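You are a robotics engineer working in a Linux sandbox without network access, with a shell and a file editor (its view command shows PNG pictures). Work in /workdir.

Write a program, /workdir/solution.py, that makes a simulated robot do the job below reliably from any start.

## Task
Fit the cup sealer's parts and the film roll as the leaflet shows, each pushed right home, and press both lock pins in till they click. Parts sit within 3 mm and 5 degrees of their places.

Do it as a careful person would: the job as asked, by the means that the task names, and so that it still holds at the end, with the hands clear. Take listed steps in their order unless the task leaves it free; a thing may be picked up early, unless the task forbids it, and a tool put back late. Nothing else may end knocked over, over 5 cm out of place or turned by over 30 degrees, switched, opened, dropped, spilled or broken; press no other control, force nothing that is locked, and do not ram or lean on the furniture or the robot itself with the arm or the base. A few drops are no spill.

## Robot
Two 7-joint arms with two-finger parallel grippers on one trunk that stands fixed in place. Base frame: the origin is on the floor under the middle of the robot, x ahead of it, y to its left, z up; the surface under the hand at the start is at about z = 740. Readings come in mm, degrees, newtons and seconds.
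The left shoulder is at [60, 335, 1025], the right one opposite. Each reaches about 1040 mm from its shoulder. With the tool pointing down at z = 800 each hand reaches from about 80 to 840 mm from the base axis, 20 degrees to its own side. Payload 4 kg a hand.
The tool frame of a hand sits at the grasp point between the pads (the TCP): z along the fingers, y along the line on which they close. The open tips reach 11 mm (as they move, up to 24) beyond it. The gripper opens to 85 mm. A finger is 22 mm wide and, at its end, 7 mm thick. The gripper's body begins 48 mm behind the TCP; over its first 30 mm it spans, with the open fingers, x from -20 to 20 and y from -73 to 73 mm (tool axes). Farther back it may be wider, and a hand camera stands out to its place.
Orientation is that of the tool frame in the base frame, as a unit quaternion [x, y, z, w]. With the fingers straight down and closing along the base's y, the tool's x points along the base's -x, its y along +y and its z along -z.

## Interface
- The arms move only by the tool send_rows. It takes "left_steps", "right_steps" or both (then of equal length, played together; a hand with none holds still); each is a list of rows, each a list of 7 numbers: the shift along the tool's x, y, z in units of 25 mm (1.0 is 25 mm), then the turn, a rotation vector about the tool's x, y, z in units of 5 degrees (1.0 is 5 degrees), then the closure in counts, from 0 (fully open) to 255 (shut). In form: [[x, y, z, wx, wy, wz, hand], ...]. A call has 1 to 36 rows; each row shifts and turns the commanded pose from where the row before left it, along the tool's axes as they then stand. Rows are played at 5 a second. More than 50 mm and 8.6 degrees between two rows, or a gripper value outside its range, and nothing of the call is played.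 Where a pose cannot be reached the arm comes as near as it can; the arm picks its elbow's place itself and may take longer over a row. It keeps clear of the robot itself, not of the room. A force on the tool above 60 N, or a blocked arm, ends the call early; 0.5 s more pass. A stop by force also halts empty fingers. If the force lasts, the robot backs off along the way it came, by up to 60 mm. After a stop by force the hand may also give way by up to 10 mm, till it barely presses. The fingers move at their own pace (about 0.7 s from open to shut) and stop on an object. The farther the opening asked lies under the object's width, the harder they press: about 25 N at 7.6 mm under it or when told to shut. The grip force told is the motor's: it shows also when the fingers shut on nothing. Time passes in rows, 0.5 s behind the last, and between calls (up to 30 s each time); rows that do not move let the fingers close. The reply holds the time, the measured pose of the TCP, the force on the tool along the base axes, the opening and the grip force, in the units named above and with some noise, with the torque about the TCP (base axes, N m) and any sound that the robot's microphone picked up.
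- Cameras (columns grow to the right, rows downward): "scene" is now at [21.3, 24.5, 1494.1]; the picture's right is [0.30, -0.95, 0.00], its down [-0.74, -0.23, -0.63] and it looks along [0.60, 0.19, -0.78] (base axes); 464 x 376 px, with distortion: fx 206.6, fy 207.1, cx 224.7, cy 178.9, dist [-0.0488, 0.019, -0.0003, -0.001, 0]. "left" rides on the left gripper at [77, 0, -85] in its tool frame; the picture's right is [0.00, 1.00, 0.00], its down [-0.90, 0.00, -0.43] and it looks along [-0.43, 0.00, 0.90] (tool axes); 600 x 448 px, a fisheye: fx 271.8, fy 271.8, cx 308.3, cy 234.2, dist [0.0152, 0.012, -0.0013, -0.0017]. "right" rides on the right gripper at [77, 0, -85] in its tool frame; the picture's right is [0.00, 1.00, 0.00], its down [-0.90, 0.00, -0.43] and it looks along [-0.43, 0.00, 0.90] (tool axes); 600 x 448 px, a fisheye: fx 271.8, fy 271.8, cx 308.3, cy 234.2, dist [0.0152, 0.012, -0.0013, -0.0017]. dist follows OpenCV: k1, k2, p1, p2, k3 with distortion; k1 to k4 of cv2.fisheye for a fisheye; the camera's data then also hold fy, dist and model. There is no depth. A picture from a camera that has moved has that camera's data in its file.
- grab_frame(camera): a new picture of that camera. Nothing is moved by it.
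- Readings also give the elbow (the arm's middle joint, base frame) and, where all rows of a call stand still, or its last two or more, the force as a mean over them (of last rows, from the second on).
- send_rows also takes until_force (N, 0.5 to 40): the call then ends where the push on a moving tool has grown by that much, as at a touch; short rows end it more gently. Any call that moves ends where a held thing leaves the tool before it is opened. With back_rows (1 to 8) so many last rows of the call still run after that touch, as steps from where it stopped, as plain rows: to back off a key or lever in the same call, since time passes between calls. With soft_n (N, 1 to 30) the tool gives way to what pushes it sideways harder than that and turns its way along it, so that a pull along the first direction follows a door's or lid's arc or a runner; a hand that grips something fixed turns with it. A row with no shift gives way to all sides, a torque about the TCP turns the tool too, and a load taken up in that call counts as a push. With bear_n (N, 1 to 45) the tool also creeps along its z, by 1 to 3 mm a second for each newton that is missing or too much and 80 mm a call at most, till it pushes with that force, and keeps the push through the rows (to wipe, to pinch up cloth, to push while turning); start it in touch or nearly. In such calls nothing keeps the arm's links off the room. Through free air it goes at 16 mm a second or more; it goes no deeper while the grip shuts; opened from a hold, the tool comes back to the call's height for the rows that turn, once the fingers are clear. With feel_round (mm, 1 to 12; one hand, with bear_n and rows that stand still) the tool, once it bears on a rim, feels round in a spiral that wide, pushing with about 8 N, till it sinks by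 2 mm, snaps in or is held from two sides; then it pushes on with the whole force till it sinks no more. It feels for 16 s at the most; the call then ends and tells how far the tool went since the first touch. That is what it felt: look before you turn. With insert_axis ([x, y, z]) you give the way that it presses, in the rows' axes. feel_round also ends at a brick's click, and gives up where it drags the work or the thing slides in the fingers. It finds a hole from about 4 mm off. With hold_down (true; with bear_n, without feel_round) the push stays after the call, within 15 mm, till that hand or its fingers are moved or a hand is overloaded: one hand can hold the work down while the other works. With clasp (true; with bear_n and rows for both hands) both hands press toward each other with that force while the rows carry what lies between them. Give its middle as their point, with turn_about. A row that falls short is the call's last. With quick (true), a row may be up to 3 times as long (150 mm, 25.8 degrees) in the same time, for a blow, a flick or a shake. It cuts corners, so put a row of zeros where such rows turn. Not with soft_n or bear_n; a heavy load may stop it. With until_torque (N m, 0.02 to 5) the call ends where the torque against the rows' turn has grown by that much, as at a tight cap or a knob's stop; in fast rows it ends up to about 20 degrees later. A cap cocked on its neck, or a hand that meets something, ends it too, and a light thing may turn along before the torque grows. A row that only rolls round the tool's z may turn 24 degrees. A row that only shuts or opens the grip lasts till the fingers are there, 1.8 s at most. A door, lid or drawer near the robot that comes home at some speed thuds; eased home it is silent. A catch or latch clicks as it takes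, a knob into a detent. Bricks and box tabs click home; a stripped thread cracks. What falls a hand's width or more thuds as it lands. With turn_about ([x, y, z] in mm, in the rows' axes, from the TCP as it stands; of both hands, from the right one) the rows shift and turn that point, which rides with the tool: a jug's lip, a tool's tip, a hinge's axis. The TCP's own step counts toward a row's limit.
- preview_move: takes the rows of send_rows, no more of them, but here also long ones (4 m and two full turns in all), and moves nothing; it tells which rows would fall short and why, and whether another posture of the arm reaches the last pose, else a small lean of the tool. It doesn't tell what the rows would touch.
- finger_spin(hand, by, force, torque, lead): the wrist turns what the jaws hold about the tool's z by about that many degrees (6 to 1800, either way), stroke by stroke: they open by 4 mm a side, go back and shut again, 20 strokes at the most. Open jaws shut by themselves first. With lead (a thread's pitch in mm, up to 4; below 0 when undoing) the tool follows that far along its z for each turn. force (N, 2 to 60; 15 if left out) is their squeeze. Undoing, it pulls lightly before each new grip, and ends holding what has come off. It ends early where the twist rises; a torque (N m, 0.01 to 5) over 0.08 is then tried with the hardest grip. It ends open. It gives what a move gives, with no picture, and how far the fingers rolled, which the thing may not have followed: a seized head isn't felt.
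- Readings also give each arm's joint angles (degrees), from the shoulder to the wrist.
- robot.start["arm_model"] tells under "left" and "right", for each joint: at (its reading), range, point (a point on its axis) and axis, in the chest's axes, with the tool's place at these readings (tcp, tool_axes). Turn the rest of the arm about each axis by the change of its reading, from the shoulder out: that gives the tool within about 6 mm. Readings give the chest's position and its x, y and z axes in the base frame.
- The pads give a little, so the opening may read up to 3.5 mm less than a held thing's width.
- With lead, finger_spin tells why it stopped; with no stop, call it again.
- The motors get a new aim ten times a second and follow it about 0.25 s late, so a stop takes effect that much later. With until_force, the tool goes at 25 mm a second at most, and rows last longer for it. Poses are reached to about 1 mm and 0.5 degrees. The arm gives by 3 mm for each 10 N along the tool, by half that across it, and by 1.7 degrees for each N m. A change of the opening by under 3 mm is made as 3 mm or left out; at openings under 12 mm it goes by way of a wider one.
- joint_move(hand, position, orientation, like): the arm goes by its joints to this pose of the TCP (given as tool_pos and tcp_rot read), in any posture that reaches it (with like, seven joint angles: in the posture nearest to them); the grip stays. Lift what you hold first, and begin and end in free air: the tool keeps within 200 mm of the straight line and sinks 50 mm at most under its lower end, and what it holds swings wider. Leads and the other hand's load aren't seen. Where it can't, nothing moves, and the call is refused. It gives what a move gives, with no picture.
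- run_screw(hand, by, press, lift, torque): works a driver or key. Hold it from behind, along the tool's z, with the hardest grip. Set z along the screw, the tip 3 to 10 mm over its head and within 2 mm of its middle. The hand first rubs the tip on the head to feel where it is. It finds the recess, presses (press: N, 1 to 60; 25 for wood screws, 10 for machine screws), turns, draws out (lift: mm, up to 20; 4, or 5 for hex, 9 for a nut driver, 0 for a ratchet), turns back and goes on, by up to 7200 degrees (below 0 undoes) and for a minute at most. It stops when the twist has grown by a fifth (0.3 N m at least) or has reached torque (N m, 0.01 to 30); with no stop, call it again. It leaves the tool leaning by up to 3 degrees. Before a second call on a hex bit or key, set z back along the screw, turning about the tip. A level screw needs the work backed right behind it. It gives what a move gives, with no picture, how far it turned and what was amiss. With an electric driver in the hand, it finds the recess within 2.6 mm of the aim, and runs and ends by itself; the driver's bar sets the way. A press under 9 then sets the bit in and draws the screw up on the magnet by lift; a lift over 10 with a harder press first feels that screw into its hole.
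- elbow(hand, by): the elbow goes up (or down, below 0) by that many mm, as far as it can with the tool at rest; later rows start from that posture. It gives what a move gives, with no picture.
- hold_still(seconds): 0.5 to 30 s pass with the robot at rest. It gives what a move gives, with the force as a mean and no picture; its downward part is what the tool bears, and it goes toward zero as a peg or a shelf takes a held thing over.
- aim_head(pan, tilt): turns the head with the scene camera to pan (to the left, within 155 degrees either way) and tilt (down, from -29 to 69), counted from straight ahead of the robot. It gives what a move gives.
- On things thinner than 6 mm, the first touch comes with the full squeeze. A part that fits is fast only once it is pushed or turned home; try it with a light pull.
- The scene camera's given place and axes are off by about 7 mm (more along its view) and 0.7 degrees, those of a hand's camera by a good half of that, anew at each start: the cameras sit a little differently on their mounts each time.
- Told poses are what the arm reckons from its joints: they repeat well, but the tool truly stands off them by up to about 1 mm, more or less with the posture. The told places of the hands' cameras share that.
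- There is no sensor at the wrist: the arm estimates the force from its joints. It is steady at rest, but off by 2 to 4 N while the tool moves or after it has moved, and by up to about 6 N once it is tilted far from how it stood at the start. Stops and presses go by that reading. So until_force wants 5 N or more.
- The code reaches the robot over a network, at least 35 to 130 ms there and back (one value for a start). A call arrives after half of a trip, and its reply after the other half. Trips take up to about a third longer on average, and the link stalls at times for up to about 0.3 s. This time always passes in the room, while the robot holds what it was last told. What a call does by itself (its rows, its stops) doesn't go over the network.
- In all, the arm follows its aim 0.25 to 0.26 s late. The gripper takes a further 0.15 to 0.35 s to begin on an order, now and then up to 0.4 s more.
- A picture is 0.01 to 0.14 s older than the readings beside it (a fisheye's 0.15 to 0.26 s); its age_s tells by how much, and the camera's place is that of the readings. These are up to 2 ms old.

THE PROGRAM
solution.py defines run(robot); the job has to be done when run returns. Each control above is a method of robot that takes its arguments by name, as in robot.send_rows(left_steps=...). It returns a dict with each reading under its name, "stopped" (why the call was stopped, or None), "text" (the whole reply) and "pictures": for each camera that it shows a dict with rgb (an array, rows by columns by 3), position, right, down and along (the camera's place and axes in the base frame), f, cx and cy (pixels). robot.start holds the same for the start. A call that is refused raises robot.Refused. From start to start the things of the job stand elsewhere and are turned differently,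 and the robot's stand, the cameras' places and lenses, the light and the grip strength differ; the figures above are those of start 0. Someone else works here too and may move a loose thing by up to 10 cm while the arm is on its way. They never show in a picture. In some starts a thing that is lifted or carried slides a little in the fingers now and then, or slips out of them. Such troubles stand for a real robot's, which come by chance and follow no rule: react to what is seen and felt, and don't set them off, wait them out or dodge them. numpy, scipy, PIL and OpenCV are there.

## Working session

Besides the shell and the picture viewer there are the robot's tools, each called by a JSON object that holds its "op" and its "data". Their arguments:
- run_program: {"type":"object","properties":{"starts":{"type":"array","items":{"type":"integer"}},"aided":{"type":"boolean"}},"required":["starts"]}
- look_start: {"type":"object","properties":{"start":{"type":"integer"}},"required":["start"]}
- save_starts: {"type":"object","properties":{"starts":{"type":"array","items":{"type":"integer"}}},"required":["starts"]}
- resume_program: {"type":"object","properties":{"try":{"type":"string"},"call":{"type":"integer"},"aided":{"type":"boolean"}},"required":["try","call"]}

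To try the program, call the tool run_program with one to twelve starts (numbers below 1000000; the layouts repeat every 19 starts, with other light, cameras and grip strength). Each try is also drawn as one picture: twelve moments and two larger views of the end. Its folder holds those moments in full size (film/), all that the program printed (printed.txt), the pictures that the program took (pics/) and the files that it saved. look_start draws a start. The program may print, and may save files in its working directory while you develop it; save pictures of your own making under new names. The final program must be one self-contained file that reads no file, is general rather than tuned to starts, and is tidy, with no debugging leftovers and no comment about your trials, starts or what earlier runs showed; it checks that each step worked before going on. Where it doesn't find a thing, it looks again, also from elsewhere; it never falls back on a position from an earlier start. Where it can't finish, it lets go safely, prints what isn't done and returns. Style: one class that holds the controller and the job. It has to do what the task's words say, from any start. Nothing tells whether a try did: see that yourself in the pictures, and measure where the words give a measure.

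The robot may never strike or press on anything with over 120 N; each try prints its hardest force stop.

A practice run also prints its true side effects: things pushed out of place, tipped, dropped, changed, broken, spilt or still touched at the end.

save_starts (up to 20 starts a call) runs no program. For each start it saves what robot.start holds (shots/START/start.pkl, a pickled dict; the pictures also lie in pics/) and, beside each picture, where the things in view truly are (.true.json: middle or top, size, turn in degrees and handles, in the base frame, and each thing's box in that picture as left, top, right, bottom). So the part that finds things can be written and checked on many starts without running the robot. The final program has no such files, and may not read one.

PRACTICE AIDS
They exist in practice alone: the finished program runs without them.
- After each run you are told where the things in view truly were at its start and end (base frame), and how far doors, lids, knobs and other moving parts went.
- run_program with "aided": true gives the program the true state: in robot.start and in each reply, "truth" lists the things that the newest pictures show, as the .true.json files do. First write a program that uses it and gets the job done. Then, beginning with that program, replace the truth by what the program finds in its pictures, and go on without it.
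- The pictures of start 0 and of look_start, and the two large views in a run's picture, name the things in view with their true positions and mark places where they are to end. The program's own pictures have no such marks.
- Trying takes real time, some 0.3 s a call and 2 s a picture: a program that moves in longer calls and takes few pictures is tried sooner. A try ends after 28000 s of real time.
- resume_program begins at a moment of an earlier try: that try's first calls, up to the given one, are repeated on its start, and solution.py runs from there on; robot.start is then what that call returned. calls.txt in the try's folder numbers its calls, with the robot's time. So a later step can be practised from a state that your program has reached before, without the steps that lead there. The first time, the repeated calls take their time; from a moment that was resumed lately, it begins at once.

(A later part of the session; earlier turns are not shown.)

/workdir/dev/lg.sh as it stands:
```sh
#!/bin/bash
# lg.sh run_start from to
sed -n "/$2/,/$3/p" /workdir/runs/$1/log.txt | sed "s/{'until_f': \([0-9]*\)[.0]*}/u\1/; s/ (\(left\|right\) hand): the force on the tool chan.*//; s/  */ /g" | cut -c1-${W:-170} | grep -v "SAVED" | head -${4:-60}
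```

{"op": "run_program", "data": {"starts": [58,62,72,74,59,61,63,67,70,71,73,66], "aided": true}}

```text
start 58: the program ran to its end; ended at 1058 s after 680 calls; force stops 0; side effects: none; picture: runs/017_start58/film.png
truly, at the start (base frame, mm): cup sealer middle [477.0, -2.0, 938.0], turned -94.0 degrees; drip pan middle [348.0, -243.0, 755.0], turned -90.0 degrees; cup ring middle [344.0, -379.0, 757.0], turned -79.0 degrees; guide roller middle [516.0, -220.0, 813.0], turned -90.0 degrees; guide roller middle [516.0, -285.0, 813.0], turned -90.0 degrees; inner reel disc middle [485.0, 384.0, 783.0], turned -89.0 degrees; sealing film roll middle [402.0, 263.0, 811.0], turned -89.0 degrees; outer reel disc middle [297.0, 408.0, 767.0], turned 118.0 degrees; take-up spool middle [641.0, -315.0, 816.0], turned 75.0 degrees; lock pin middle [328.0, 276.0, 768.0], turned 172.0 degrees; lock pin middle [260.0, 257.0, 754.0], turned 97.0 degrees; right sealer tray middle [416.0, -305.0, 758.0], turned -90.0 degrees; left sealer tray middle [401.0, 328.0, 751.0], turned -89.0 degrees
truly, at the end (base frame, mm): cup sealer middle [477.0, -2.0, 938.0], turned -94.0 degrees; drip pan middle [389.0, 3.0, 765.0], turned -94.0 degrees; cup ring middle [406.0, 3.0, 879.0], turned 28.0 degrees; guide roller middle [540.0, 75.0, 895.0], turned -94.0 degrees; guide roller middle [529.0, -88.0, 895.0], turned 86.0 degrees; inner reel disc middle [567.0, 110.0, 979.0], turned -94.0 degrees; sealing film roll middle [534.0, 112.0, 978.0], turned 86.0 degrees; outer reel disc middle [474.0, 116.0, 979.0], turned -94.0 degrees; take-up spool middle [512.0, -123.0, 979.0], turned -94.0 degrees; lock pin middle [446.0, 118.0, 989.0], turned 52.0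 degrees; lock pin middle [429.0, -117.0, 989.0], turned 53.0 degrees
   REFUSED joint_move it found no way there; nothing moved
All parts are fitted.

start 62: the simulator could not run this start; take another

start 72: the simulator could not run this start; take another

start 74: the program ran to its end; ended at 1364 s after 797 calls; force stops 0; side effects: none; picture: runs/017_start74/film.png
truly, at the start (base frame, mm): cup sealer middle [663.0, 0.0, 938.0], turned -172.0 degrees; drip pan middle [398.0, -243.0, 755.0], turned -90.0 degrees; cup ring middle [461.0, -363.0, 757.0], turned -90.0 degrees; guide roller middle [566.0, -220.0, 813.0], turned -90.0 degrees; guide roller middle [566.0, -285.0, 813.0], turned -90.0 degrees; inner reel disc middle [533.0, 386.0, 783.0], turned -92.0 degrees; sealing film roll middle [444.0, 269.0, 811.0], turned -92.0 degrees; outer reel disc middle [363.0, 392.0, 767.0], turned -92.0 degrees; take-up spool middle [571.0, -375.0, 822.0], turned -90.0 degrees; lock pin middle [360.0, 232.0, 768.0], turned 150.0 degrees; lock pin middle [332.0, 154.0, 762.0], turned -43.0 degrees; right sealer tray middle [466.0, -305.0, 758.0], turned -90.0 degrees
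truly, at the end (base frame, mm): cup sealer middle [635.0, 5.0, 938.0], turned -160.0 degrees; drip pan middle [605.0, 91.0, 765.0], turned -160.0 degrees; cup ring middle [610.0, 72.0, 879.0], turned -150.0 degrees; guide roller middle [577.0, -77.0, 895.0], turned -160.0 degrees; guide roller middle [732.0, -21.0, 895.0], turned 20.0 degrees; inner reel disc middle [774.0, -32.0, 979.0], turned -160.0 degrees; sealing film roll middle [763.0, -1.0, 979.0], turned 20.0 degrees; outer reel disc middle [742.0, 56.0, 979.0], turned 20.0 degrees; take-up spool middle [538.0, -75.0, 979.0], turned 20.0 degrees; lock pin middle [733.0, 82.0, 989.0], turned -161.0 degrees; lock pin middle [511.0, 2.0, 989.0], turned 29.0 degrees
   REFUSED joint_move it found no way there; nothing moved
film roll: it is not right home
outer reel disc: the outer disc is no longer where it was seen
outer reel disc: the sealer may have been shifted
All parts are fitted.

start 59: the simulator could not run this start; take another

start 61: the program ran to its end; ended at 1123 s after 706 calls; force stops 0; side effects: none; picture: runs/017_start61/film.png
truly, at the start (base frame, mm): cup sealer middle [536.0, 62.0, 938.0], turned -90.0 degrees; drip pan middle [398.0, -193.0, 755.0], turned -90.0 degrees; cup ring middle [461.0, -313.0, 757.0], turned -90.0 degrees; guide roller middle [566.0, -170.0, 813.0], turned -90.0 degrees; guide roller middle [566.0, -235.0, 813.0], turned -90.0 degrees; inner reel disc middle [551.0, 430.0, 783.0], turned -90.0 degrees; sealing film roll middle [466.0, 310.0, 811.0], turned -90.0 degrees; outer reel disc middle [399.0, 450.0, 767.0], turned -99.0 degrees; take-up spool middle [722.0, -350.0, 816.0], turned 28.0 degrees; lock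 pin middle [297.0, 331.0, 762.0], turned 142.0 degrees; lock pin middle [325.0, 184.0, 762.0], turned 174.0 degrees
truly, at the end (base frame, mm): cup sealer middle [536.0, 62.0, 938.0], turned -89.0 degrees; drip pan middle [447.0, 61.0, 765.0], turned -89.0 degrees; cup ring middle [465.0, 60.0, 879.0], turned -39.0 degrees; guide roller middle [593.0, 144.0, 895.0], turned 91.0 degrees; guide roller middle [595.0, -20.0, 895.0], turned 91.0 degrees; inner reel disc middle [616.0, 180.0, 979.0], turned 91.0 degrees; sealing film roll middle [584.0, 180.0, 978.0], turned 91.0 degrees; outer reel disc middle [523.0, 179.0, 979.0], turned 91.0 degrees; take-up spool middle [580.0, -56.0, 979.0], turned -89.0 degrees; lock pin middle [498.0, -57.0, 989.0], turned -13.0 degrees; lock pin middle [495.0, 179.0, 989.0], turned 100.0 degrees
   REFUSED joint_move it found no way there; nothing moved
All parts are fitted.

start 63: the program ran to its end; ended at 1473 s after 886 calls; force stops 0; side effects: none; picture: runs/017_start63/film.png
truly, at the start (base frame, mm): cup sealer middle [683.0, 108.0, 938.0], turned -89.0 degrees; drip pan middle [498.0, -143.0, 755.0], turned -90.0 degrees; cup ring middle [561.0, -263.0, 757.0], turned -90.0 degrees; guide roller middle [666.0, -120.0, 813.0], turned -90.0 degrees; guide roller middle [666.0, -185.0, 813.0], turned -90.0 degrees; inner reel disc middle [642.0, 484.0, 783.0], turned -88.0 degrees; sealing film roll middle [561.0, 361.0, 811.0], turned -88.0 degrees; outer reel disc middle [440.0, 515.0, 767.0], turned -117.0 degrees; take-up spool middle [614.0, -390.0, 816.0], turned -172.0 degrees; lock pin middle [486.0, 352.0, 768.0], turned 18.0 degrees; lock pin middle [416.0, 313.0, 768.0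], turned -55.0 degrees
truly, at the end (base frame, mm): cup sealer middle [683.0, 108.0, 938.0], turned -89.0 degrees; drip pan middle [594.0, 107.0, 765.0], turned -89.0 degrees; cup ring middle [610.0, 106.0, 879.0], turned -60.0 degrees; guide roller middle [738.0, 191.0, 895.0], turned 91.0 degrees; guide roller middle [742.0, 27.0, 895.0], turned -89.0 degrees; inner reel disc middle [762.0, 228.0, 979.0], turned 91.0 degrees; sealing film roll middle [729.0, 227.0, 978.0], turned 91.0 degrees; outer reel disc middle [669.0, 226.0, 979.0], turned -89.0 degrees; take-up spool middle [727.0, -9.0, 979.0], turned -89.0 degrees; lock pin middle [645.0, -10.0, 989.0], turned -101.0 degrees; lock pin middle [640.0, 225.0, 989.0], turned 46.0 degrees; sponge middle [50.0, -718.0, 911.0]
truly, parts that move: dish soap pump slides from 0 (shut) to 15 (open) mm: -0 at the start, -0 to -0 on the way, -0 at the end
   REFUSED joint_move it found no way there; nothing moved
left lock pin: the pin does not find its way in
left lock pin: the pin is no longer where it was seen
All parts are fitted.

start 67: the simulator could not run this start; take another

start 70: the program ran to its end; ended at 2348 s after 1169 calls; force stops 0; side effects: none; picture: runs/017_start70/film.png
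truly, at the start (base frame, mm): cup sealer middle [501.0, 54.0, 938.0], turned -93.0 degrees; drip pan middle [348.0, -193.0, 755.0], turned -90.0 degrees; cup ring middle [411.0, -313.0, 757.0], turned -90.0 degrees; guide roller middle [516.0, -170.0, 813.0], turned -90.0 degrees; guide roller middle [516.0, -235.0, 813.0], turned -90.0 degrees; inner reel disc middle [501.0, 430.0, 783.0], turned -90.0 degrees; sealing film roll middle [416.0, 310.0, 811.0], turned -90.0 degrees; outer reel disc middle [350.0, 449.0, 767.0], turned 92.0 degrees; take-up spool middle [521.0, -325.0, 822.0], turned -90.0 degrees; lock pin middle [300.0, 348.0, 768.0], turned 12.0 degrees; lock pin middle [310.0, 67.0, 762.0], turned -30.0 degrees
truly, at the end (base frame, mm): cup sealer middle [501.0, 56.0, 938.0], turned -94.0 degrees; drip pan middle [412.0, 62.0, 765.0], turned -94.0 degrees; cup ring middle [429.0, 60.0, 879.0], turned -70.0 degrees; guide roller middle [564.0, 134.0, 895.0], turned 86.0 degrees; guide roller middle [552.0, -30.0, 895.0], turned 86.0 degrees; inner reel disc middle [591.0, 168.0, 979.0], turned -94.0 degrees; sealing film roll middle [557.0, 170.0, 978.0], turned 92.0 degrees; outer reel disc middle [480.0, 176.0, 979.0], turned -94.0 degrees; take-up spool middle [521.0, -325.0, 822.0], turned -90.0 degrees; lock pin middle [300.0, 348.0, 768.0], turned 12.0 degrees; lock pin middle [310.0, 67.0, 762.0], turned -30.0 degrees
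left guide roller: the roller slipped out of the right hand
outer reel disc: the outer disc is no longer where it was seen
outer reel disc: the outer disc slipped out of the right hand
   REFUSED joint_move it found no way there; nothing moved
outer reel disc: no hand finds a way to pick it and fit it
Not done: outer reel disc, take-up spool, left lock pin, right lock pin

start 71: the simulator could not run this start; take another

start 73: the simulator could not run this start; take another

start 66: the program ran to its end; ended at 1134 s after 693 calls; force stops 0; side effects: none; picture: runs/017_start66/film.png
truly, at the start (base frame, mm): cup sealer middle [547.0, 100.0, 938.0], turned -10.0 degrees; drip pan middle [348.0, -143.0, 755.0], turned -90.0 degrees; cup ring middle [411.0, -263.0, 757.0], turned -90.0 degrees; guide roller middle [516.0, -120.0, 813.0], turned -90.0 degrees; guide roller middle [516.0, -185.0, 813.0], turned -90.0 degrees; inner reel disc middle [496.0, 480.0, 783.0], turned -94.0 degrees; sealing film roll middle [403.0, 366.0, 811.0], turned -94.0 degrees; outer reel disc middle [327.0, 492.0, 767.0], turned -94.0 degrees; take-up spool middle [521.0, -275.0, 822.0], turned -90.0 degrees; lock pin middle [278.0, 406.0, 768.0], turned 31.0 degrees; lock pin middle [307.0, 142.0, 762.0], turned -172.0 degrees; right sealer tray middle [416.0, -205.0, 758.0], turned -90.0 degrees
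truly, at the end (base frame, mm): cup sealer middle [546.0, 101.0, 938.0], turned -10.0 degrees; drip pan middle [530.0, 13.0, 765.0], turned -10.0 degrees; cup ring middle [534.0, 30.0, 879.0], turned -20.0 degrees; guide roller middle [637.0, 143.0, 895.0], turned -10.0 degrees; guide roller middle [475.0, 172.0, 895.0], turned -10.0 degrees; inner reel disc middle [444.0, 202.0, 979.0], turned -10.0 degrees; sealing film roll middle [439.0, 170.0, 978.0], turned 170.0 degrees; outer reel disc middle [428.0, 110.0, 979.0], turned 170.0 degrees; take-up spool middle [670.0, 122.0, 979.0], turned 170.0 degrees; lock pin middle [423.0, 82.0, 989.0], turned -89.0 degrees; lock pin middle [655.0, 41.0, 989.0], turned 40.0 degrees
All parts are fitted.
```

```bash
cd /workdir; ls runs | grep 017; ls runs/017_start62 2>/dev/null | head; free -g | head -2; df -h /workdir | tail -1; dev/lg.sh 017_start70 "PLAN outer" "FAILED" 90
```

```text
017_start58
017_start59
017_start61
017_start62
017_start63
017_start66
017_start67
017_start70
017_start71
017_start72
017_start73
017_start74
log.txt
pics
printed.txt
solution.py
state_0.pkl
state_1.pkl
state_2.pkl
state_3.pkl
state_4.pkl
state_5.pkl
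               total        used        free      shared  buff/cache   available
Mem:               3           0           3           0           0           3
/dev/vda        252G  4.5G   77G   6% /
[447 724s] PLAN outer reel disc right cost 47 tilt 30 w 26 cam up n=8 2.1s
[452 734s] track outer disc [ 0.2 -0.1 0.1] at [350.5 448.6 746.3] 0.39 0.92 0.91 [107] err [-0.5 0.4 -0.8] -0
[458 740s] track outer disc [0. 0. 0.] at [350.5 448.6 746.3] 0.17 0.41 0.40 [107 142] err [ 61.5 -73.6 -0.8] -0
outer reel disc: the outer disc is no longer where it was seen
[472 761s] found outer disc [412 375 747] 0.75 missing [] 1s leaflet [array([604.83, 448.38, -0.57])]
[472 761s] PLAN outer reel disc right cost 74 tilt 30 w 26 cam dn n=8 1.8s
[479 774s] track outer disc [-0.4 -0.1 -0.7] at [412. 374.9 746.2] 0.28 0.64 0.68 [162] err [ 0. 0.1 -0.7] -0
[485 780s] track outer disc [ 0.2 -0.1 -0.1] at [412.2 374.8 746.2] 0.22 0.67 0.60 [162 201] err [-0.1 0.2 -0.7] -0
[491 786s] track outer disc [-0. 0. 0.1] at [412.2 374.8 746.2] 0.52 0.71 0.71 [162 202 201] err [-0.1 0.2 -0.7] -0
[496 792s] grip right 25.2 37.9
[502 798s] held 0.73 true-est [ 0.3 -0.2 0.3] -0
[511 812s] held [-1.5 4.9 -3.5 -0. ]0.85 [-1.5 4.8 -3.4 -0. ]0.83 true-est [-0.6 -0.4 0.4] -0
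[515 817s] held 0.85 true-est [-0.3 0.1 0.7] -0
[515 817s] sealer [-0.1 0.2 0.9 -0. ] 0.76/357
[521 824s] held 0.89 true-est [-0. -0.1 0. ] -0
[521 824s] sealer [-0.1 0. 0.8 -0. ] 0.76/615
[525 828s] enter rim 69.0 left 75.5
[526 831s] send r 13.5mm u6 F [-0.9 2.4 -0. ] at [-118.1 -115.3 247.6] o 25.2 
[527 834s] send r 55.4mm u8 F [ 0.4 3. -0.8] at [-119.1 -81.4 250.2] o 0.0 STOP row 11 (right hand): the held thing left the tool; 
outer reel disc: the outer disc slipped out of the right hand
 REFUSED joint_move it found no way there; nothing moved
 REFUSED joint_move it found no way there; nothing moved
 REFUSED joint_move it found no way there; nothing moved
 REFUSED joint_move it found no way there; nothing moved
 REFUSED joint_move it found no way there; nothing moved
 REFUSED joint_move it found no way there; nothing moved
 REFUSED joint_move it found no way there; nothing moved
 REFUSED joint_move it found no way there; nothing moved
 REFUSED joint_move it found no way there; nothing moved
 REFUSED joint_move it found no way there; nothing moved
 REFUSED joint_move it found no way there; nothing moved
 REFUSED joint_move it found no way there; nothing moved
 REFUSED joint_move it found no way there; nothing moved
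[565 880s] found missing ['outer disc'] 4s leaflet [array([604.83, 448.38, -0.57])]
[586 938s] found missing ['outer disc'] 3s leaflet [array([604.83, 448.38, -0.57])]
[603 984s] found missing ['outer disc'] 3s leaflet [array([604.83, 448.38, -0.57])]
[625 1045s] found missing ['outer disc'] 2s leaflet [array([604.83, 448.38, -0.57])]
outer reel disc: no hand finds a way to pick it and fit it
[643 1080s] found missing ['outer disc'] 1s leaflet [array([604.83, 448.38, -0.57])]
[655 1104s] found missing ['outer disc'] 2s leaflet [array([604.83, 448.38, -0.57])]
[671 1147s] found missing ['outer disc'] 3s leaflet [array([604.83, 448.38, -0.57])]
[693 1208s] found missing ['outer disc'] 2s leaflet [array([604.83, 448.38, -0.57])]
outer reel disc: no hand finds a way to pick it and fit it
[711 1243s] found missing ['outer disc'] 1s leaflet [array([604.83, 448.38, -0.57])]
[723 1266s] found missing ['outer disc'] 2s leaflet [array([604.83, 448.38, -0.57])]
[739 1310s] found missing ['outer disc'] 3s leaflet [array([604.83, 448.38, -0.57])]
[761 1371s] found missing ['outer disc'] 2s leaflet [array([604.83, 448.38, -0.57])]
outer reel disc: no hand finds a way to pick it and fit it
[779 1406s] found missing ['outer disc'] 1s leaflet [array([604.83, 448.38, -0.57])]
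[791 1430s] found missing ['outer disc'] 2s leaflet [array([604.83, 448.38, -0.57])]
[807 1474s] found missing ['outer disc'] 2s leaflet [array([604.83, 448.38, -0.57])]
[829 1534s] found missing ['outer disc'] 2s leaflet [array([604.83, 448.38, -0.57])]
outer reel disc: no hand finds a way to pick it and fit it
[847 1569s] found missing ['outer disc'] 1s leaflet [array([604.83, 448.38, -0.57])]
[859 1592s] found missing ['outer disc'] 2s leaflet [array([604.83, 448.38, -0.57])]
[875 1635s] found missing ['outer disc'] 2s leaflet [array([604.83, 448.38, -0.57])]
[897 1695s] found missing ['outer disc'] 2s leaflet [array([604.83, 448.38, -0.57])]
outer reel disc: no hand finds a way to pick it and fit it
[915 1730s] found missing ['outer disc'] 1s leaflet [array([604.83, 448.38, -0.57])]
[927 1756s] found missing ['outer disc'] 2s leaflet [array([604.83, 448.38, -0.57])]
[943 1799s] found missing ['outer disc'] 2s leaflet [array([604.83, 448.38, -0.57])]
[965 1859s] found missing ['outer disc'] 2s leaflet [array([604.83, 448.38, -0.57])]
outer reel disc: no hand finds a way to pick it and fit it
[983 1894s] found missing ['outer disc'] 2s leaflet [array([604.83, 448.38, -0.57])]
[995 1920s] found missing ['outer disc'] 2s leaflet [array([604.83, 448.38, -0.57])]
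[1011 1963s] found missing ['outer disc'] 2s leaflet [array([604.83, 448.38, -0.57])]
[1033 2022s] found missing ['outer disc'] 2s leaflet [array([604.83, 448.38, -0.57])]
outer reel disc: no hand finds a way to pick it and fit it
[1051 2056s] found missing ['outer disc'] 1s leaflet [array([604.83, 448.38, -0.57])]
[1063 2081s] found missing ['outer disc'] 2s leaflet [array([604.83, 448.38, -0.57])]
[1079 2126s] found missing ['outer disc'] 2s leaflet [array([604.83, 448.38, -0.57])]
[1101 2186s] found missing ['outer disc'] 2s leaflet [array([604.83, 448.38, -0.57])]
outer reel disc: no hand finds a way to pick it and fit it
[1119 2220s] found missing ['outer disc'] 1s leaflet [array([604.83, 448.38, -0.57])]
[1131 2245s] found missing ['outer disc'] 2s leaflet [array([604.83, 448.38, -0.57])]
[1147 2287s] found missing ['outer disc'] 2s leaflet [array([604.83, 448.38, -0.57])]
[1169 2348s] found missing ['outer disc'] 2s leaflet [array([604.83, 448.38, -0.57])]
outer reel disc: no hand finds a way to pick it and fit it
[1169 2348s] FAILED outer reel disc
```

```bash
cd /workdir; for s in 62 72 59 67 71 73; do echo "== $s $(ls runs/017_start$s/pics | wc -l) $(stat -c %y runs/017_start$s/solution.py | cut -c12-19) $(stat -c %y runs/017_start$s/log.txt | cut -c12-19)"; grep -v "^\[\|REFUSED" runs/017_start$s/log.txt | head -5; tail -2 runs/017_start$s/log.txt | cut -c1-200; cat runs/017_start$s/printed.txt | tail -3; done; for s in 58 74 61 63 70 66; do echo "== $s $(stat -c %y runs/017_start$s/solution.py | cut -c12-19) $(stat -c %y runs/017_start$s/log.txt | cut -c12-19)"; done
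```

```text
== 62 150 08:17:30 08:44:36
right guide roller: the roller does not go in as it should
right guide roller: the roller does not go in as it should
right guide roller: the roller stands otherwise than planned for
[519 799s]   held 0.85 true-est [0.1 1.4 0.6] -0
[519 799s]   sealer [0.8 0.  0.1 0. ] 0.73/412
== 72 150 08:16:47 08:45:00
inner reel disc: the inner disc is no longer where it was seen
inner reel disc: the inner disc does not go in as it should
[522 816s]   slid outer reel disc short 0 left 2.5 felt True
[525 820s]   PUSH outer reel disc
== 59 136 08:17:30 08:44:36
[476 798s] PLAN take-up spool left cost 33 tilt 45 w 44 cam up n=16 3.2s
[482 810s]   track spool [-0.8  0.2 -0.2] at [ 621.3 -274.5  746.1] 0.54 0.75 0.75 [109] err [-0.2 -0.4 -0.6] -0
== 67 146 08:16:49 08:44:49
inner reel disc: the inner disc is no longer where it was seen
inner reel disc: the inner disc does not go in as it should
[514 843s]   slid outer reel disc short 0 left 0.7 felt True
[517 848s]   PUSH outer reel disc
== 71 180 08:16:08 08:44:33
film roll: the right hand finds no way to the place of the film roll
film roll: the right hand finds no way to the place of the film roll
[606 923s]   grip right 42.8 23.7
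[612 928s]   held 0.69 true-est [-0.5 -0.1 -0.1] -0
== 73 146 08:17:30 08:45:01
[527 802s]   slid take-up spool short 0 left 0.6 felt True
[530 809s]   PUSH take-up spool
== 58 08:16:06 08:58:52
== 74 08:16:04 09:09:13
== 61 08:17:25 09:03:31
== 63 08:16:50 09:19:26
== 70 08:16:50 09:36:27
== 66 08:16:08 09:05:37
```

```bash
cd /workdir; dev/lg.sh 017_start70 "PLAN left guide" "DONE left guide" 50
```

```text
[150 275s] PLAN left guide roller right cost 69 tilt 40 w 17.7 cam dn n=10 1.5s
[158 291s] track roller [0.1 0.4 1.6] at [ 516.7 -235.5 746.1] 0.77 0.67 0.87 [93] err [-0.5 0.4 -0.6] -0
[162 296s] track roller [-0. -0.1 0. ] at [ 516.7 -235.6 746.1] 0.87 0.66 0.77 [ 93 109] err [-0.5 0.5 -0.6] -0
[167 301s] track roller [-0.1 -0.1 -0. ] at [ 516.6 -235.7 746.1] 0.77 0.62 0.79 [ 93 109 104] err [-0.3 0.6 -0.6] -0
[172 306s] grip right 17.6 38.3
[175 308s] send r 40.0mm {} F [-1.6 -1. -0.7] at [297.9 31.3 185.1] o 0.0 STOP row 5 (right hand): the held thing left the tool; 
left guide roller: the roller slipped out of the right hand
[190 331s] found roller [ 516 -235 744] 0.76 missing [] 3s leaflet [array([604.83, 448.38, -0.57])]
[190 331s] PLAN left guide roller right cost 73 tilt 40 w 17.7 cam dn n=10 1.4s
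[195 343s] track roller [-0.2 -0.1 1.6] at [ 516.3 -170.7 746.1] 0.17 0.66 0.74 [89] err [-0.3 0.6 -0.6] -0
[201 350s] track roller [-0.2 0.2 -0. ] at [ 516.2 -170.5 746. ] 0.74 0.58 0.74 [ 89 111] err [-0.1 0.4 -0.5] -0
[207 355s] track roller [-0.2 -0. 0.2] at [ 515.9 -170.5 746.2] 0.74 0.56 0.75 [ 89 111 124] err [ 0.2 0.4 -0.7] -0
[212 360s] grip right 18.0 37.9
[218 365s] held 0.59 true-est [ 0.1 -0.1 0.6] -0
[226 382s] held 0.73 true-est [-0.5 -0.1 0. ] -0
[226 382s] sealer [0.5 0.1 0.5 0. ] 0.74/505
[232 388s] held 0.74 true-est [-0.8 -0.2 0.3] 0
[232 388s] sealer [-0. -0.1 0.5 0. ] 0.74/1028
[236 391s] enter rim 146.0 left 154.0
[237 394s] send r 15.0mm u6 F [ 0.9 2.2 -0.9] at [ -82.4 -151.1 163. ] o 17.2 
[238 401s] send r 131.9mm u8 F [-0.3 1.2 -0. ] at [-82. -18.3 163.1] o 17.2 
[239 403s] send r 19.2mm u8 F [ 1.4 1.8 -0.3] at [-82. -13.9 162.9] o 17.2 STOP row 8
[239 403s] slid left guide roller short 0 left 0.8 felt True
[240 405s] send r 10.0mm u7 F [1.1 2. 0.3] at [-81.9 -14. 162.8] o 17.2 STOP row 6
[244 412s] PUSH left guide roller
[249 417s] sealer [ 0.1 -0.2 0.3 -0. ] 0.69/547
[254 422s] send r 23.9mm u8 F [ 0.1 2.5 -1.2] at [-82.3 -42.3 157.2] o 12.4 
[255 425s] send r 20.4mm u8 F [1.5 1.8 0.7] at [-83.3 -35.8 157.4] o 12.4 STOP row 10
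[255 425s] slid left guide roller short 0 left -0.0 felt True
[256 426s] pushed True
[256 426s] DONE left guide roller
```

```bash
cd /workdir; dev/lg.sh 017_start62 "PLAN right guide" "DONE right guide" 70 | grep -v "REFUSED"
```

```text
[224 380s] PLAN right guide roller left cost 74 tilt 30 w 17.7 cam dn n=5 1.8s
[239 414s] track roller [ 0. -0.2 1.5] at [ 516.3 -170.7 746.1] 0.72 0.66 0.79 [91] err [-0.3 0.6 -0.6] -0
[245 420s] track roller [-0.2 0. 0.3] at [ 516.1 -170.7 746.4] 0.79 0.63 0.82 [ 91 113] err [-0.1 0.6 -0.9] -0
[251 425s] track roller [-0.2 0. 0.1] at [ 515.9 -170.6 746.5] 0.82 0.68 0.83 [ 91 113 130] err [ 0.1 0.6 -1. ] -0
[256 430s] grip left 18.0 44.8
[265 438s] held [-0.2 1.1 17.5 -0. ]0.64 0.28 true-est [-0.6 0.2 -0.4] -0
[279 462s] held [-0.1 2. 27.4 0. ]0.65 0.20 [ 0.1 1.9 27. 0. ]0.43 true-est [-22.3 -0.8 17.1] -20
[286 469s] held [ -2. 9.5 -10.7 -0. ]0.54 [ -0.8 11. -11.5 -0. ]0.50 true-est [ -5.6 0.1 -13.5] 4
[290 473s] held 0.49 true-est [ -5.9 -0.6 -13.4] 4
[290 473s] sealer [ 1.2 0.5 -0.5 0. ] 0.72/380
[296 479s] held 0.45 true-est [ -5.3 -0.8 -13.4] 4
[296 479s] sealer [ 0.1 -0.1 -0.7 -0. ] 0.76/789
[300 482s] enter rim 146.0 left 153.0
[301 485s] send l 14.0mm u6 F [-1.5 -4.7 -0.8] at [ 89.7 -162.8 167.8] o 18.0 
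[302 486s] send l 133.3mm u8 F [-2.2 -2.5 -1.2] at [ 90.7 -155.6 167.5] o 18.0 STOP row 5
[303 488s] send l 71.0mm u8 F [-2.2 -2.9 -1.3] at [ 90.1 -154.8 167.5] o 18.0 STOP row 4
[304 489s] send l 71.6mm u8 F [-2. -2.9 -0.9] at [ 90.4 -154.8 167.7] o 18.0 STOP row 4
[304 489s] slid right guide roller short 0 left 131.3 felt False
[305 492s] send l 10.0mm u7 F [-3.9 -2.5 0.7] at [ 89.1 -153.8 156.9] o 18.0 
right guide roller: the roller does not go in as it should
[312 498s] held 0.42 true-est [ -5.8 -1.1 -13.7] 3
[312 498s] sealer [ 0.8 0.3 -0.7 0.2] 0.73/381
[318 504s] held 0.41 true-est [ -5.8 -1.1 -13.4] 3
[318 504s] sealer [-0.1 0.2 -0.8 0.1] 0.75/789
[322 508s] enter rim 146.0 left 152.4
[323 510s] send l 13.4mm u6 F [-1.9 -2.5 -1. ] at [ 89. -163.3 168.5] o 18.0 
[324 512s] send l 133.8mm u8 F [-2. -2.8 -2. ] at [ 90.2 -155.6 168.3] o 18.0 STOP row 5
[325 513s] send l 70.9mm u8 F [-2.1 -1.8 -1.6] at [ 89.9 -155.2 168.4] o 18.0 STOP row 5
[326 515s] send l 71.8mm u8 F [-2.3 -2.2 -0.8] at [ 89.4 -154.7 168.3] o 18.0 STOP row 4
[326 515s] slid right guide roller short 0 left 131.2 felt False
[327 517s] send l 10.0mm u7 F [-2.1 -1.1 0.5] at [ 89.4 -154.4 158.5] o 18.0 
right guide roller: the roller does not go in as it should
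[331 522s] PUT BACK
[341 539s] held [ 0.1 5.5 2.2 -0. ]0.43 [-2. 9.2 -1.2 0. ]0.36 true-est [ -6.8 0.5 -23.4] -1
[343 543s] send l 47.2mm u8 F [-0.4 -1. 0.3] at [224. 9.8 200.8] o 18.0 
[347 546s] enter rim 30.0 left 37.0
[348 549s] send l 14.0mm u6 F [-0.6 -0.4 0.4] at [223. 10.6 186.6] o 18.0 
[349 553s] send l 30.4mm u6 F [-1.4 -0.2 -0.8] at [223.1 10.9 156.2] o 18.0 
[352 557s] PLAN right guide roller left cost 47 tilt 30 w 17.7 cam dn n=6 1.8s
[356 562s] track roller [-14.9 -0.1 -0.4] at [ 501. -170.8 746.1] 0.24 0.71 0.84 [98] err [-0. 0.6 -0.6] -0
right guide roller: the roller stands otherwise than planned for
[358 565s] PLAN right guide roller left cost 46 tilt 30 w 17.7 cam dn n=6 2.6s
[362 570s] track roller [ 0.1 -0.1 -0. ] at [ 501.1 -170.8 746.1] 0.84 0.57 0.75 [85] err [-0.2 0.7 -0.6] -0
[368 577s] track roller [-0.2 0. 0.1] at [ 501. -170.8 746.2] 0.75 0.69 0.79 [ 85 106] err [-0. 0.6 -0.7] -0
[374 583s] track roller [-0.1 -0.1 0.2] at [ 500.9 -170.9 746.5] 0.79 0.66 0.83 [ 85 106 124] err [ 0. 0.7 -1. ] -0
[379 588s] grip left 18.0 44.7
[385 593s] held 0.57 true-est [ 0.7 -0.4 0.2] -0
[394 613s] held 0.65 true-est [ 0.2 -0. 0.2] -0
[394 613s] sealer [ 0.5 0.5 -1. 0.2] 0.69/572
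[400 618s] held 0.71 true-est [-0.1 -0.5 0.4] 0
[400 618s] sealer [ 0.1 0.3 -1.2 0.1] 0.73/1130
[404 622s] enter rim 146.0 left 152.8
[405 625s] send l 13.8mm u6 F [-2.4 -1.3 0.8] at [ 85.4 -152.3 158.9] o 18.0 
[406 632s] send l 132.7mm u8 F [-1.1 -4.4 4.8] at [ 85.1 -19.4 158.8] o 18.0 
[407 635s] send l 19.8mm u8 F [-1.6 -2.8 0.7] at [ 85. -14.7 158.9] o 18.0 STOP row 9
[407 635s] slid right guide roller short 0 left 1.1 felt True
[408 636s] send l 10.0mm u7 F [-1.5 -2.4 0.5] at [ 85. -14.7 158.8] o 18.0 STOP row 5
[412 643s] PUSH right guide roller
[417 649s] sealer [ 0.3 0. -0.7 0. ] 0.70/580
[422 654s] send l 23.8mm u8 F [-1.4 -1.3 0.8] at [ 79. -41.5 152.6] o 12.8 
[423 656s] send l 20.1mm u8 F [-2.9 -3.7 1.4] at [ 79.7 -35.9 152.8] o 12.8 STOP row 9
[423 656s] slid right guide roller short 0 left 0.4 felt True
[424 658s] pushed True
[424 658s] DONE right guide roller
```

```bash
cd /workdir; for s in 72 67; do dev/lg.sh 017_start$s "PLAN inner" "DONE inner" 60 | grep -v "REFUSED\|track\|sealer"; echo; done
```

```text
[288 477s] PLAN inner reel disc left cost 52 tilt 45 w 4 cam dn n=6 0.9s
inner reel disc: the inner disc is no longer where it was seen
[326 543s] found inner disc [489 384 746] 0.88 missing [] 4s leaflet [array([689.85, 399.36, 0.26])]
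[326 543s] PLAN inner reel disc left cost 48 tilt 45 w 4 cam dn n=6 1.1s
[346 568s] grip left 3.8 24.4
[352 574s] held 0.68 true-est [-0.9 0.3 0.2] -0
[357 585s] held 0.87 true-est [-0.9 -0.3 -0.4] -0
[363 591s] held 0.82 true-est [-1.4 0.1 0.2] 0
[367 594s] enter rim 178.0 left 185.3
[368 597s] send l 14.3mm u6 F [-0.7 -5. 0.3] at [-117.8 -120.7 283.2] o 3.8 
[369 598s] send l 143.3mm u8 F [ 1.1 -1.2 0.2] at [-117.7 -120.5 283.2] o 3.8 STOP row 2
[370 599s] send l 71.5mm u8 F [ 0.3 -1.2 0.6] at [-118. -120.3 283.3] o 3.8 STOP row 3
[371 601s] send l 71.5mm u8 F [ 1.2 -0.4 -0.8] at [-118. -120.2 283.4] o 3.8 STOP row 3
[371 601s] slid inner reel disc short 0 left 172.6 felt False
inner reel disc: the inner disc does not go in as it should
[377 606s] held 0.88 true-est [-0.8 -0.3 0.3] -0
[383 611s] held 0.82 true-est [-1.2 0.1 0.2] 1
[387 615s] enter rim 178.0 left 185.1
[388 618s] send l 14.1mm u6 F [ 0.9 -2.8 0.6] at [-117.6 -120.5 283. ] o 3.8 STOP row 10
[389 625s] send l 143.0mm u8 F [ 0.1 -3.8 2.8] at [-118.2 21.4 283.7] o 3.8 
[390 627s] send l 23.8mm u8 F [-0.9 -4.7 3.2] at [-118.1 44.9 283.4] o 3.8 
[391 630s] send l 21.5mm u8 F [-0.8 -4.1 3.7] at [-118.4 51.6 283.5] o 3.8 STOP row 10
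[391 630s] slid inner reel disc short 0 left 0.9 felt True
[394 637s] PUSH inner reel disc
[403 652s] send l 115.1mm u8 F [ 1.6 -2.6 -0.5] at [-118.4 15.3 250. ] o 20.6 
[404 654s] send l 19.6mm u8 F [ 1.2 -3. 0.7] at [-118.2 19.6 250.2] o 20.6 STOP row 8
[404 654s] slid inner reel disc short 0 left 1.3 felt True
[405 657s] pushed True
[405 657s] DONE inner reel disc

[292 491s] PLAN inner reel disc left cost 60 tilt 45 w 4 cam dn n=4 0.7s
inner reel disc: the inner disc is no longer where it was seen
[322 540s] found inner disc [426 431 746] 0.94 missing [] 5s leaflet [array([620.14, 445.02, -5.1 ])]
[322 540s] PLAN inner reel disc left cost 55 tilt 45 w 4 cam dn n=4 0.8s
[344 569s] grip left 4.1 34.5
[350 575s] held 0.71 true-est [-0. -0.4 0.7] -0
[355 585s] held 0.74 true-est [ 0.2 -0. 0.2] -0
[361 591s] held 0.77 true-est [-0.6 0.2 -0.4] 0
[365 595s] enter rim 178.0 left 185.5
[366 598s] send l 14.5mm u6 F [-1.1 1. -0.9] at [-117.8 -117.7 283.8] o 4.1 
[367 606s] send l 140.6mm u8 F [ 0.5 -0.5 -5.6] at [-117.9 21.9 284.4] o 4.1 
[368 608s] send l 23.4mm u8 F [ 0.4 -1.1 -6.6] at [-118.2 45.4 284.7] o 4.1 
[369 611s] send l 21.0mm u8 F [-1.5 -1.9 -5.7] at [-120.8 61.3 284.3] o 4.1 STOP row 16
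[369 611s] slid inner reel disc short 0 left -8.9 felt False
inner reel disc: the inner disc does not go in as it should
[375 620s] held 0.73 true-est [-0.6 -0.2 0.5] 0
[381 626s] held 0.80 true-est [-0.8 -0.3 0.7] -0
[385 629s] enter rim 178.0 left 185.5
[386 632s] send l 14.5mm u6 F [-1.5 1.8 -0.5] at [-117.6 -119.2 283.1] o 4.1 
[387 640s] send l 141.9mm u8 F [-1.1 -0.5 4.8] at [-118. 22.9 283.5] o 4.1 
[388 642s] send l 23.6mm u8 F [-0.4 -0.4 4.2] at [-117.9 47. 283.2] o 4.1 
[389 644s] send l 19.3mm u8 F [-0.7 -2.2 3.1] at [-117.9 51. 283.1] o 4.1 STOP row 8
[389 644s] slid inner reel disc short 0 left 1.3 felt True
[392 651s] PUSH inner reel disc
[402 667s] send l 115.7mm u8 F [-0.9 0.5 1.9] at [-114.6 17.3 249.9] o 20.9 
[403 669s] send l 17.6mm u8 F [ 0.1 -0.6 1.4] at [-114.6 20.3 250.7] o 20.9 STOP row 7
[403 669s] slid inner reel disc short 0 left 0.6 felt True
[404 672s] pushed True
[404 672s] DONE inner reel disc
```

```bash
cd /workdir; dev/lg.sh 017_start67 "344 569s" "DONE inner" 60 | grep  "sealer"; dev/lg.sh 017_start71 "PLAN film" "DONE film" 70 | grep -v "REFUSED\|track\|sealer"; echo; dev/lg.sh 017_start74 "PLAN film" "DONE film" 70 | grep -v "REFUSED\|track"
```

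```text
[355 585s] sealer [-0.4 0.3 0.2 0. ] 0.81/361
[361 591s] sealer [0. 0.2 0.1 0. ] 0.86/681
[375 620s] sealer [-0.3 -1.3 -0.3 0.1] 0.63/359
[381 626s] sealer [-0. -0.7 0.1 0.4] 0.79/690
[397 658s] sealer [-0. -0.3 0.2 0.2] 0.77/439
[360 582s] PLAN film roll right cost 119 tilt 35 w 13.2 cam dn n=6 3.7s
[388 625s] grip right 13.6 24.1
[394 631s] held 0.73 true-est [ 0.1 0.9 -0.9] 1
[400 642s] held 0.35 true-est [-2.2 -0.7 -0.3] -2
[409 650s] held [-0.4 -0.4 -2.2 0.9]0.70 [-0.3 -0.4 -2.3 0.8]0.64 true-est [-0.6 0.7 -0.5] -0
[417 658s] held [-0.2 -0.3 -1.6 0.1]0.66 [-0.3 -0.4 -2.2 0.1]0.39 true-est [ 0.1 0.2 -0.5] -0
[427 667s] held [-0. -0.1 -1.4 0.1]0.77 [ 0.1 0. -1.5 0.2]0.22 [-0.1 -0.3 -3. 0.1]0.69 true-est [-0.2 0.3 0.3] 0
[437 676s] held [-0.1 -0.2 -1.8 0.1]0.86 0.09 [ 2.1 -0.3 -20.2 0.4]0.47 true-est [-5.1 -0.5 0.5] -3
film roll: the right hand finds no way to the place of the film roll
film roll: the right hand finds no way to the place of the film roll
[438 678s] PUT BACK
[445 692s] held 0.43 true-est [-5.4 0.6 0.2] 3
[447 700s] send r 49.0mm u8 F [ 1.3 0.1 -1.4] at [-267.4 -101.4 167.9] o 11.2 
[448 705s] send r 45.4mm u6 F [-0.1 1.7 -0.7] at [-267.6 -101.8 135.6] o 11.2 STOP row 21
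[449 707s] send r 13.1mm u6 F [ 0.4 1.8 -0.3] at [-267.1 -102.3 135.4] o 11.2 STOP row 6
[452 711s] PLAN film roll right cost 93 tilt 35 w 13.2 cam dn n=6 5.4s
[476 746s] grip right 13.6 23.8
[482 751s] held 0.95 true-est [ 0.7 -0.8 -0.2] -0
[492 766s] held [ 0.8 0.1 2.9 -1. ]0.94 [ 0.8 0.1 2.9 -1. ]0.89 true-est [ 0. -0. 0.3] -1
[496 770s] held 0.91 true-est [ 0.5 -0.4 0.4] -1
[502 776s] held 0.92 true-est [ 0.4 -0.2 0.4] -1
[506 780s] enter rim 173.0 left 179.8
[507 782s] send r 13.8mm u6 F [ 2. -0.7 -0.6] at [ -77.2 -178.4 246.1] o 13.2 
[508 790s] send r 140.8mm u8 F [ 3.4 0.9 -1.5] at [-77.7 -37.7 246. ] o 13.2 
[508 790s] slid film roll short 25 left 25.1 felt False
[512 797s] PUSH film roll
[521 810s] send r 68.0mm u8 F [1.1 0.5 3.1] at [-118.7 -39.1 237.4] o 78.4 
[522 813s] send r 21.3mm u8 F [ 3.4 -0.5 2.6] at [-119. -33.1 237.1] o 78.4 STOP row 10
[522 813s] slid film roll short 0 left 1.3 felt True
[523 815s] pushed True
[523 815s] DONE film roll

[411 703s] PLAN film roll left cost 91 tilt 35 w 13.2 cam up n=4 5.0s
[432 729s] grip left 13.3 38.6
[438 734s] held 0.91 true-est [-1.6 -0.5 -0.3] 1
[443 745s] held 0.86 true-est [ 1.2 -0.4 -1.1] 0
[443 745s] sealer [-0.9 0.1 0.4 0. ] 0.68/242
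[449 750s] held 0.84 true-est [ 1.6 -0.4 -0.2] -0
[449 750s] sealer [-0.2 0. 0.5 0.1] 0.70/493
[453 754s] enter rim 173.0 left 180.2
[454 757s] send l 14.2mm u6 F [ 1.2 1.6 -1.3] at [ -86.4 -176.8 213.7] o 13.3 
[455 764s] send l 140.3mm u8 F [ 2.4 1.6 -1.4] at [-86.4 -37.3 213.6] o 13.3 
[455 764s] slid film roll short 25 left 25.8 felt False
[459 771s] PUSH film roll
[463 776s] sealer [ 0.6 -0.4 0.7 -0. ] 0.58/305
[468 783s] send l 68.7mm u8 F [ 3. -0.1 0.8] at [-122. -56.3 237.3] o 76.2 STOP row 16
[469 785s] send l 18.5mm u8 F [1.7 2.4 2.1] at [-121.7 -54.1 236.9] o 77.7 STOP row 5
[470 786s] send l 16.3mm u8 F [1.7 0.9 2.4] at [-122.4 -51.4 237.1] o 78.1 STOP row 6
[470 786s] slid film roll short 0 left 19.6 felt False
[471 788s] pushed False
film roll: it is not right home
[471 788s] PUSH film roll
[475 792s] sealer [-0.1 -0.1 0.7 -0. ] 0.58/307
[480 799s] send l 68.4mm u8 F [1. 1.1 1.6] at [-121.8 -50.2 236.5] o 77.7 STOP row 17
[481 801s] send l 12.4mm u8 F [ 1. -2.3 2.5] at [-121.5 -38.7 237.7] o 78.1 
[482 804s] send l 20.9mm u8 F [ 2.1 -1.1 2.6] at [-121.2 -34.1 237.6] o 78.1 STOP row 9
[482 804s] slid film roll short 0 left 2.3 felt True
[483 806s] pushed True
[483 806s] DONE film roll
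```

```bash
cd /workdir; dev/lg.sh 017_start63 "PLAN left lock" "DONE left lock" 120 | grep -v "REFUSED" | cut -c1-130 | awk '/send/{n++; if(n>8 && n%6) next} {print}'
```

```text
[530 885s] PLAN left lock pin left cost 63 tilt 15 w 16 cam dn n=18 2.8s
[540 908s] track pin [ 0. -1.8 2.7] at [485.1 352.3 746. ] 0.86 0.82 0.83 [19] err [ 0.9 -0.3 -0.5] -0
[546 916s] track pin [ 0.2 -0.1 0.1] at [485.3 352.2 746.1] 0.83 0.72 0.91 [19 24] err [ 0.7 -0.2 -0.6] -0
[552 924s] track pin [-0. -0. 0.2] at [485.3 352.2 746.2] 0.91 0.46 0.93 [19 24 29] err [ 0.7 -0.2 -0.7] -0
[557 931s] grip left 15.7 21.0
[563 938s] held true-est [ 0.3 -0.1 0.2] 1
[571 955s] held true-est [4.3 0.4 3. ] 3
[571 955s] sealer [ 0. 0.4 -0.1 0. ] 0.80/341
[577 962s] held true-est [4.2 0.5 2.4] 3
[577 962s] sealer [ 0. 0.2 -0.3 0. ] 0.83/716
[583 969s] held true-est [4.2 0.1 2.5] 3
[583 969s] sealer [-0. 0.1 -0.2 0. ] 0.84/1106
[583 969s] enter rim 21.5 left 26.4
[584 972s] send l 16.9mm u6 F [-1.1 -0.8 0.1] at [-117.6 -44.4 308. ] o 15.7 STOP row 5
[585 974s] send l 15.6mm u6 F [-0.5 -1.2 -0.3] at [-117.9 -44.5 308. ] o 15.7 STOP row 5
[588 978s] send l 19.2mm u6 F [-0.4 0.2 1.1] at [-117.4 -42.1 307.9] o 15.7 STOP row 8
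[591 983s] send l 19.2mm u6 F [-0. -0.8 0.6] at [-119.1 -43.5 307.8] o 15.7 STOP row 9
[594 988s] send l 18.9mm u6 F [-0.5 0. -0.5] at [-118.6 -44.5 308. ] o 15.7 STOP row 9
[597 993s] send l 19.5mm u6 F [0. 0.2 0.5] at [-117.5 -45.7 308.2] o 15.7 STOP row 8
[600 997s] send l 18.9mm u6 F [-0.2 -0.5 0.7] at [-117.1 -45.8 308.1] o 15.7 STOP row 9
[603 1002s] send l 19.3mm u6 F [-1.1 -0.8 1.7] at [-116.8 -43.3 308. ] o 15.7 STOP row 8
[615 1021s] send l 19.1mm u6 F [-0.8 -0.5 -0. ] at [-120.9 -43.8 307.4] o 15.7 STOP row 9
[633 1050s] send l 18.2mm u6 F [-0.8 0.5 -0. ] at [-114.9 -44.2 307.6] o 15.7 STOP row 9
[639 1059s] entered False 56
left lock pin: the pin does not find its way in
[646 1067s] held true-est [5.2 0. 2.6] 7
[646 1067s] sealer [ 0.2 -0.3 -0.2 -0. ] 0.80/333
[652 1074s] held true-est [4.8 0.2 2.6] 7
[652 1074s] sealer [ 0.1 0.1 -0.3 -0. ] 0.81/713
[658 1081s] held true-est [4.7 0.6 2.8] 7
[658 1081s] sealer [-0.1 0. -0.2 0. ] 0.83/1108
[662 1086s] enter rim 21.5 left 26.5
[670 1100s] send l 18.2mm u6 F [-0.2 -0.6 0.5] at [-118.7 -43.6 307.8] o 15.7 STOP row 9
[688 1128s] send l 18.3mm u6 F [-0.6 -0.8 0.6] at [-119.1 -41.6 307.2] o 15.7 STOP row 10
[706 1156s] send l 18.7mm u6 F [ 0.1 -0.5 -0.5] at [-116.5 -46.1 307.5] o 15.7 STOP row 9
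[718 1175s] entered False 56
left lock pin: the pin does not find its way in
[722 1179s] PUT BACK
[726 1185s] held true-est [6. 0.3 2. ] 11
[729 1196s] send l 44.8mm u6 F [0.5 0.3 1.8] at [-245.1 -195.2 65.1] o 15.7 STOP row 20
[733 1203s] PLAN left lock pin left cost 38 tilt 15 w 16 cam dn n=18 2.6s
[738 1213s] track pin [0. 0. 0.] at [485.3 352.2 746.2] 0.83 0.00 0.00 [20] err [ 58.7 49.8 -14.7] 90
left lock pin: the pin is no longer where it was seen
[760 1261s] found pin [562 418 752] LYING 0.60 missing [] 5s leaflet [array([748.43, 491.86, 0.7 ])]
[760 1261s] PLAN left lock pin left cost 69 tilt 15 w 16 cam dn n=13 2.4s
[765 1275s] track pin [-0.4 -1.3 2.6] at [416.1 313.4 746. ] 0.00 0.50 0.85 [23] err [-0.1 -0.4 -0.5] -0
[771 1283s] track pin [0. 0. 0.] at [416.1 313.5 746.1] 0.85 0.33 0.86 [23 29] err [-0.1 -0.5 -0.6] -0
[777 1291s] track pin [ 0. -0. -0.] at [416.2 313.5 746. ] 0.86 0.35 0.86 [23 29 25] err [-0.2 -0.5 -0.5] -0
[782 1298s] grip left 16.0 21.1
[788 1304s] held true-est [-0.4 0.4 0.6] 1
[793 1314s] held true-est [-0.6 1. 1.8] 1
[793 1314s] sealer [ 0. -0.3 -0.2 -0. ] 0.82/328
[799 1322s] held true-est [-1. 0.6 1.7] 1
[799 1322s] sealer [-0.1 -0.2 -0.3 0. ] 0.82/639
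[805 1328s] held true-est [-0.3 1.3 1.2] 1
[805 1328s] sealer [-0. -0.1 -0.3 0. ] 0.81/962
[809 1333s] enter rim 21.5 left 27.2
[812 1345s] slid left lock pin short 0 left -16.0 felt True
[815 1351s] DONE left lock pin
```

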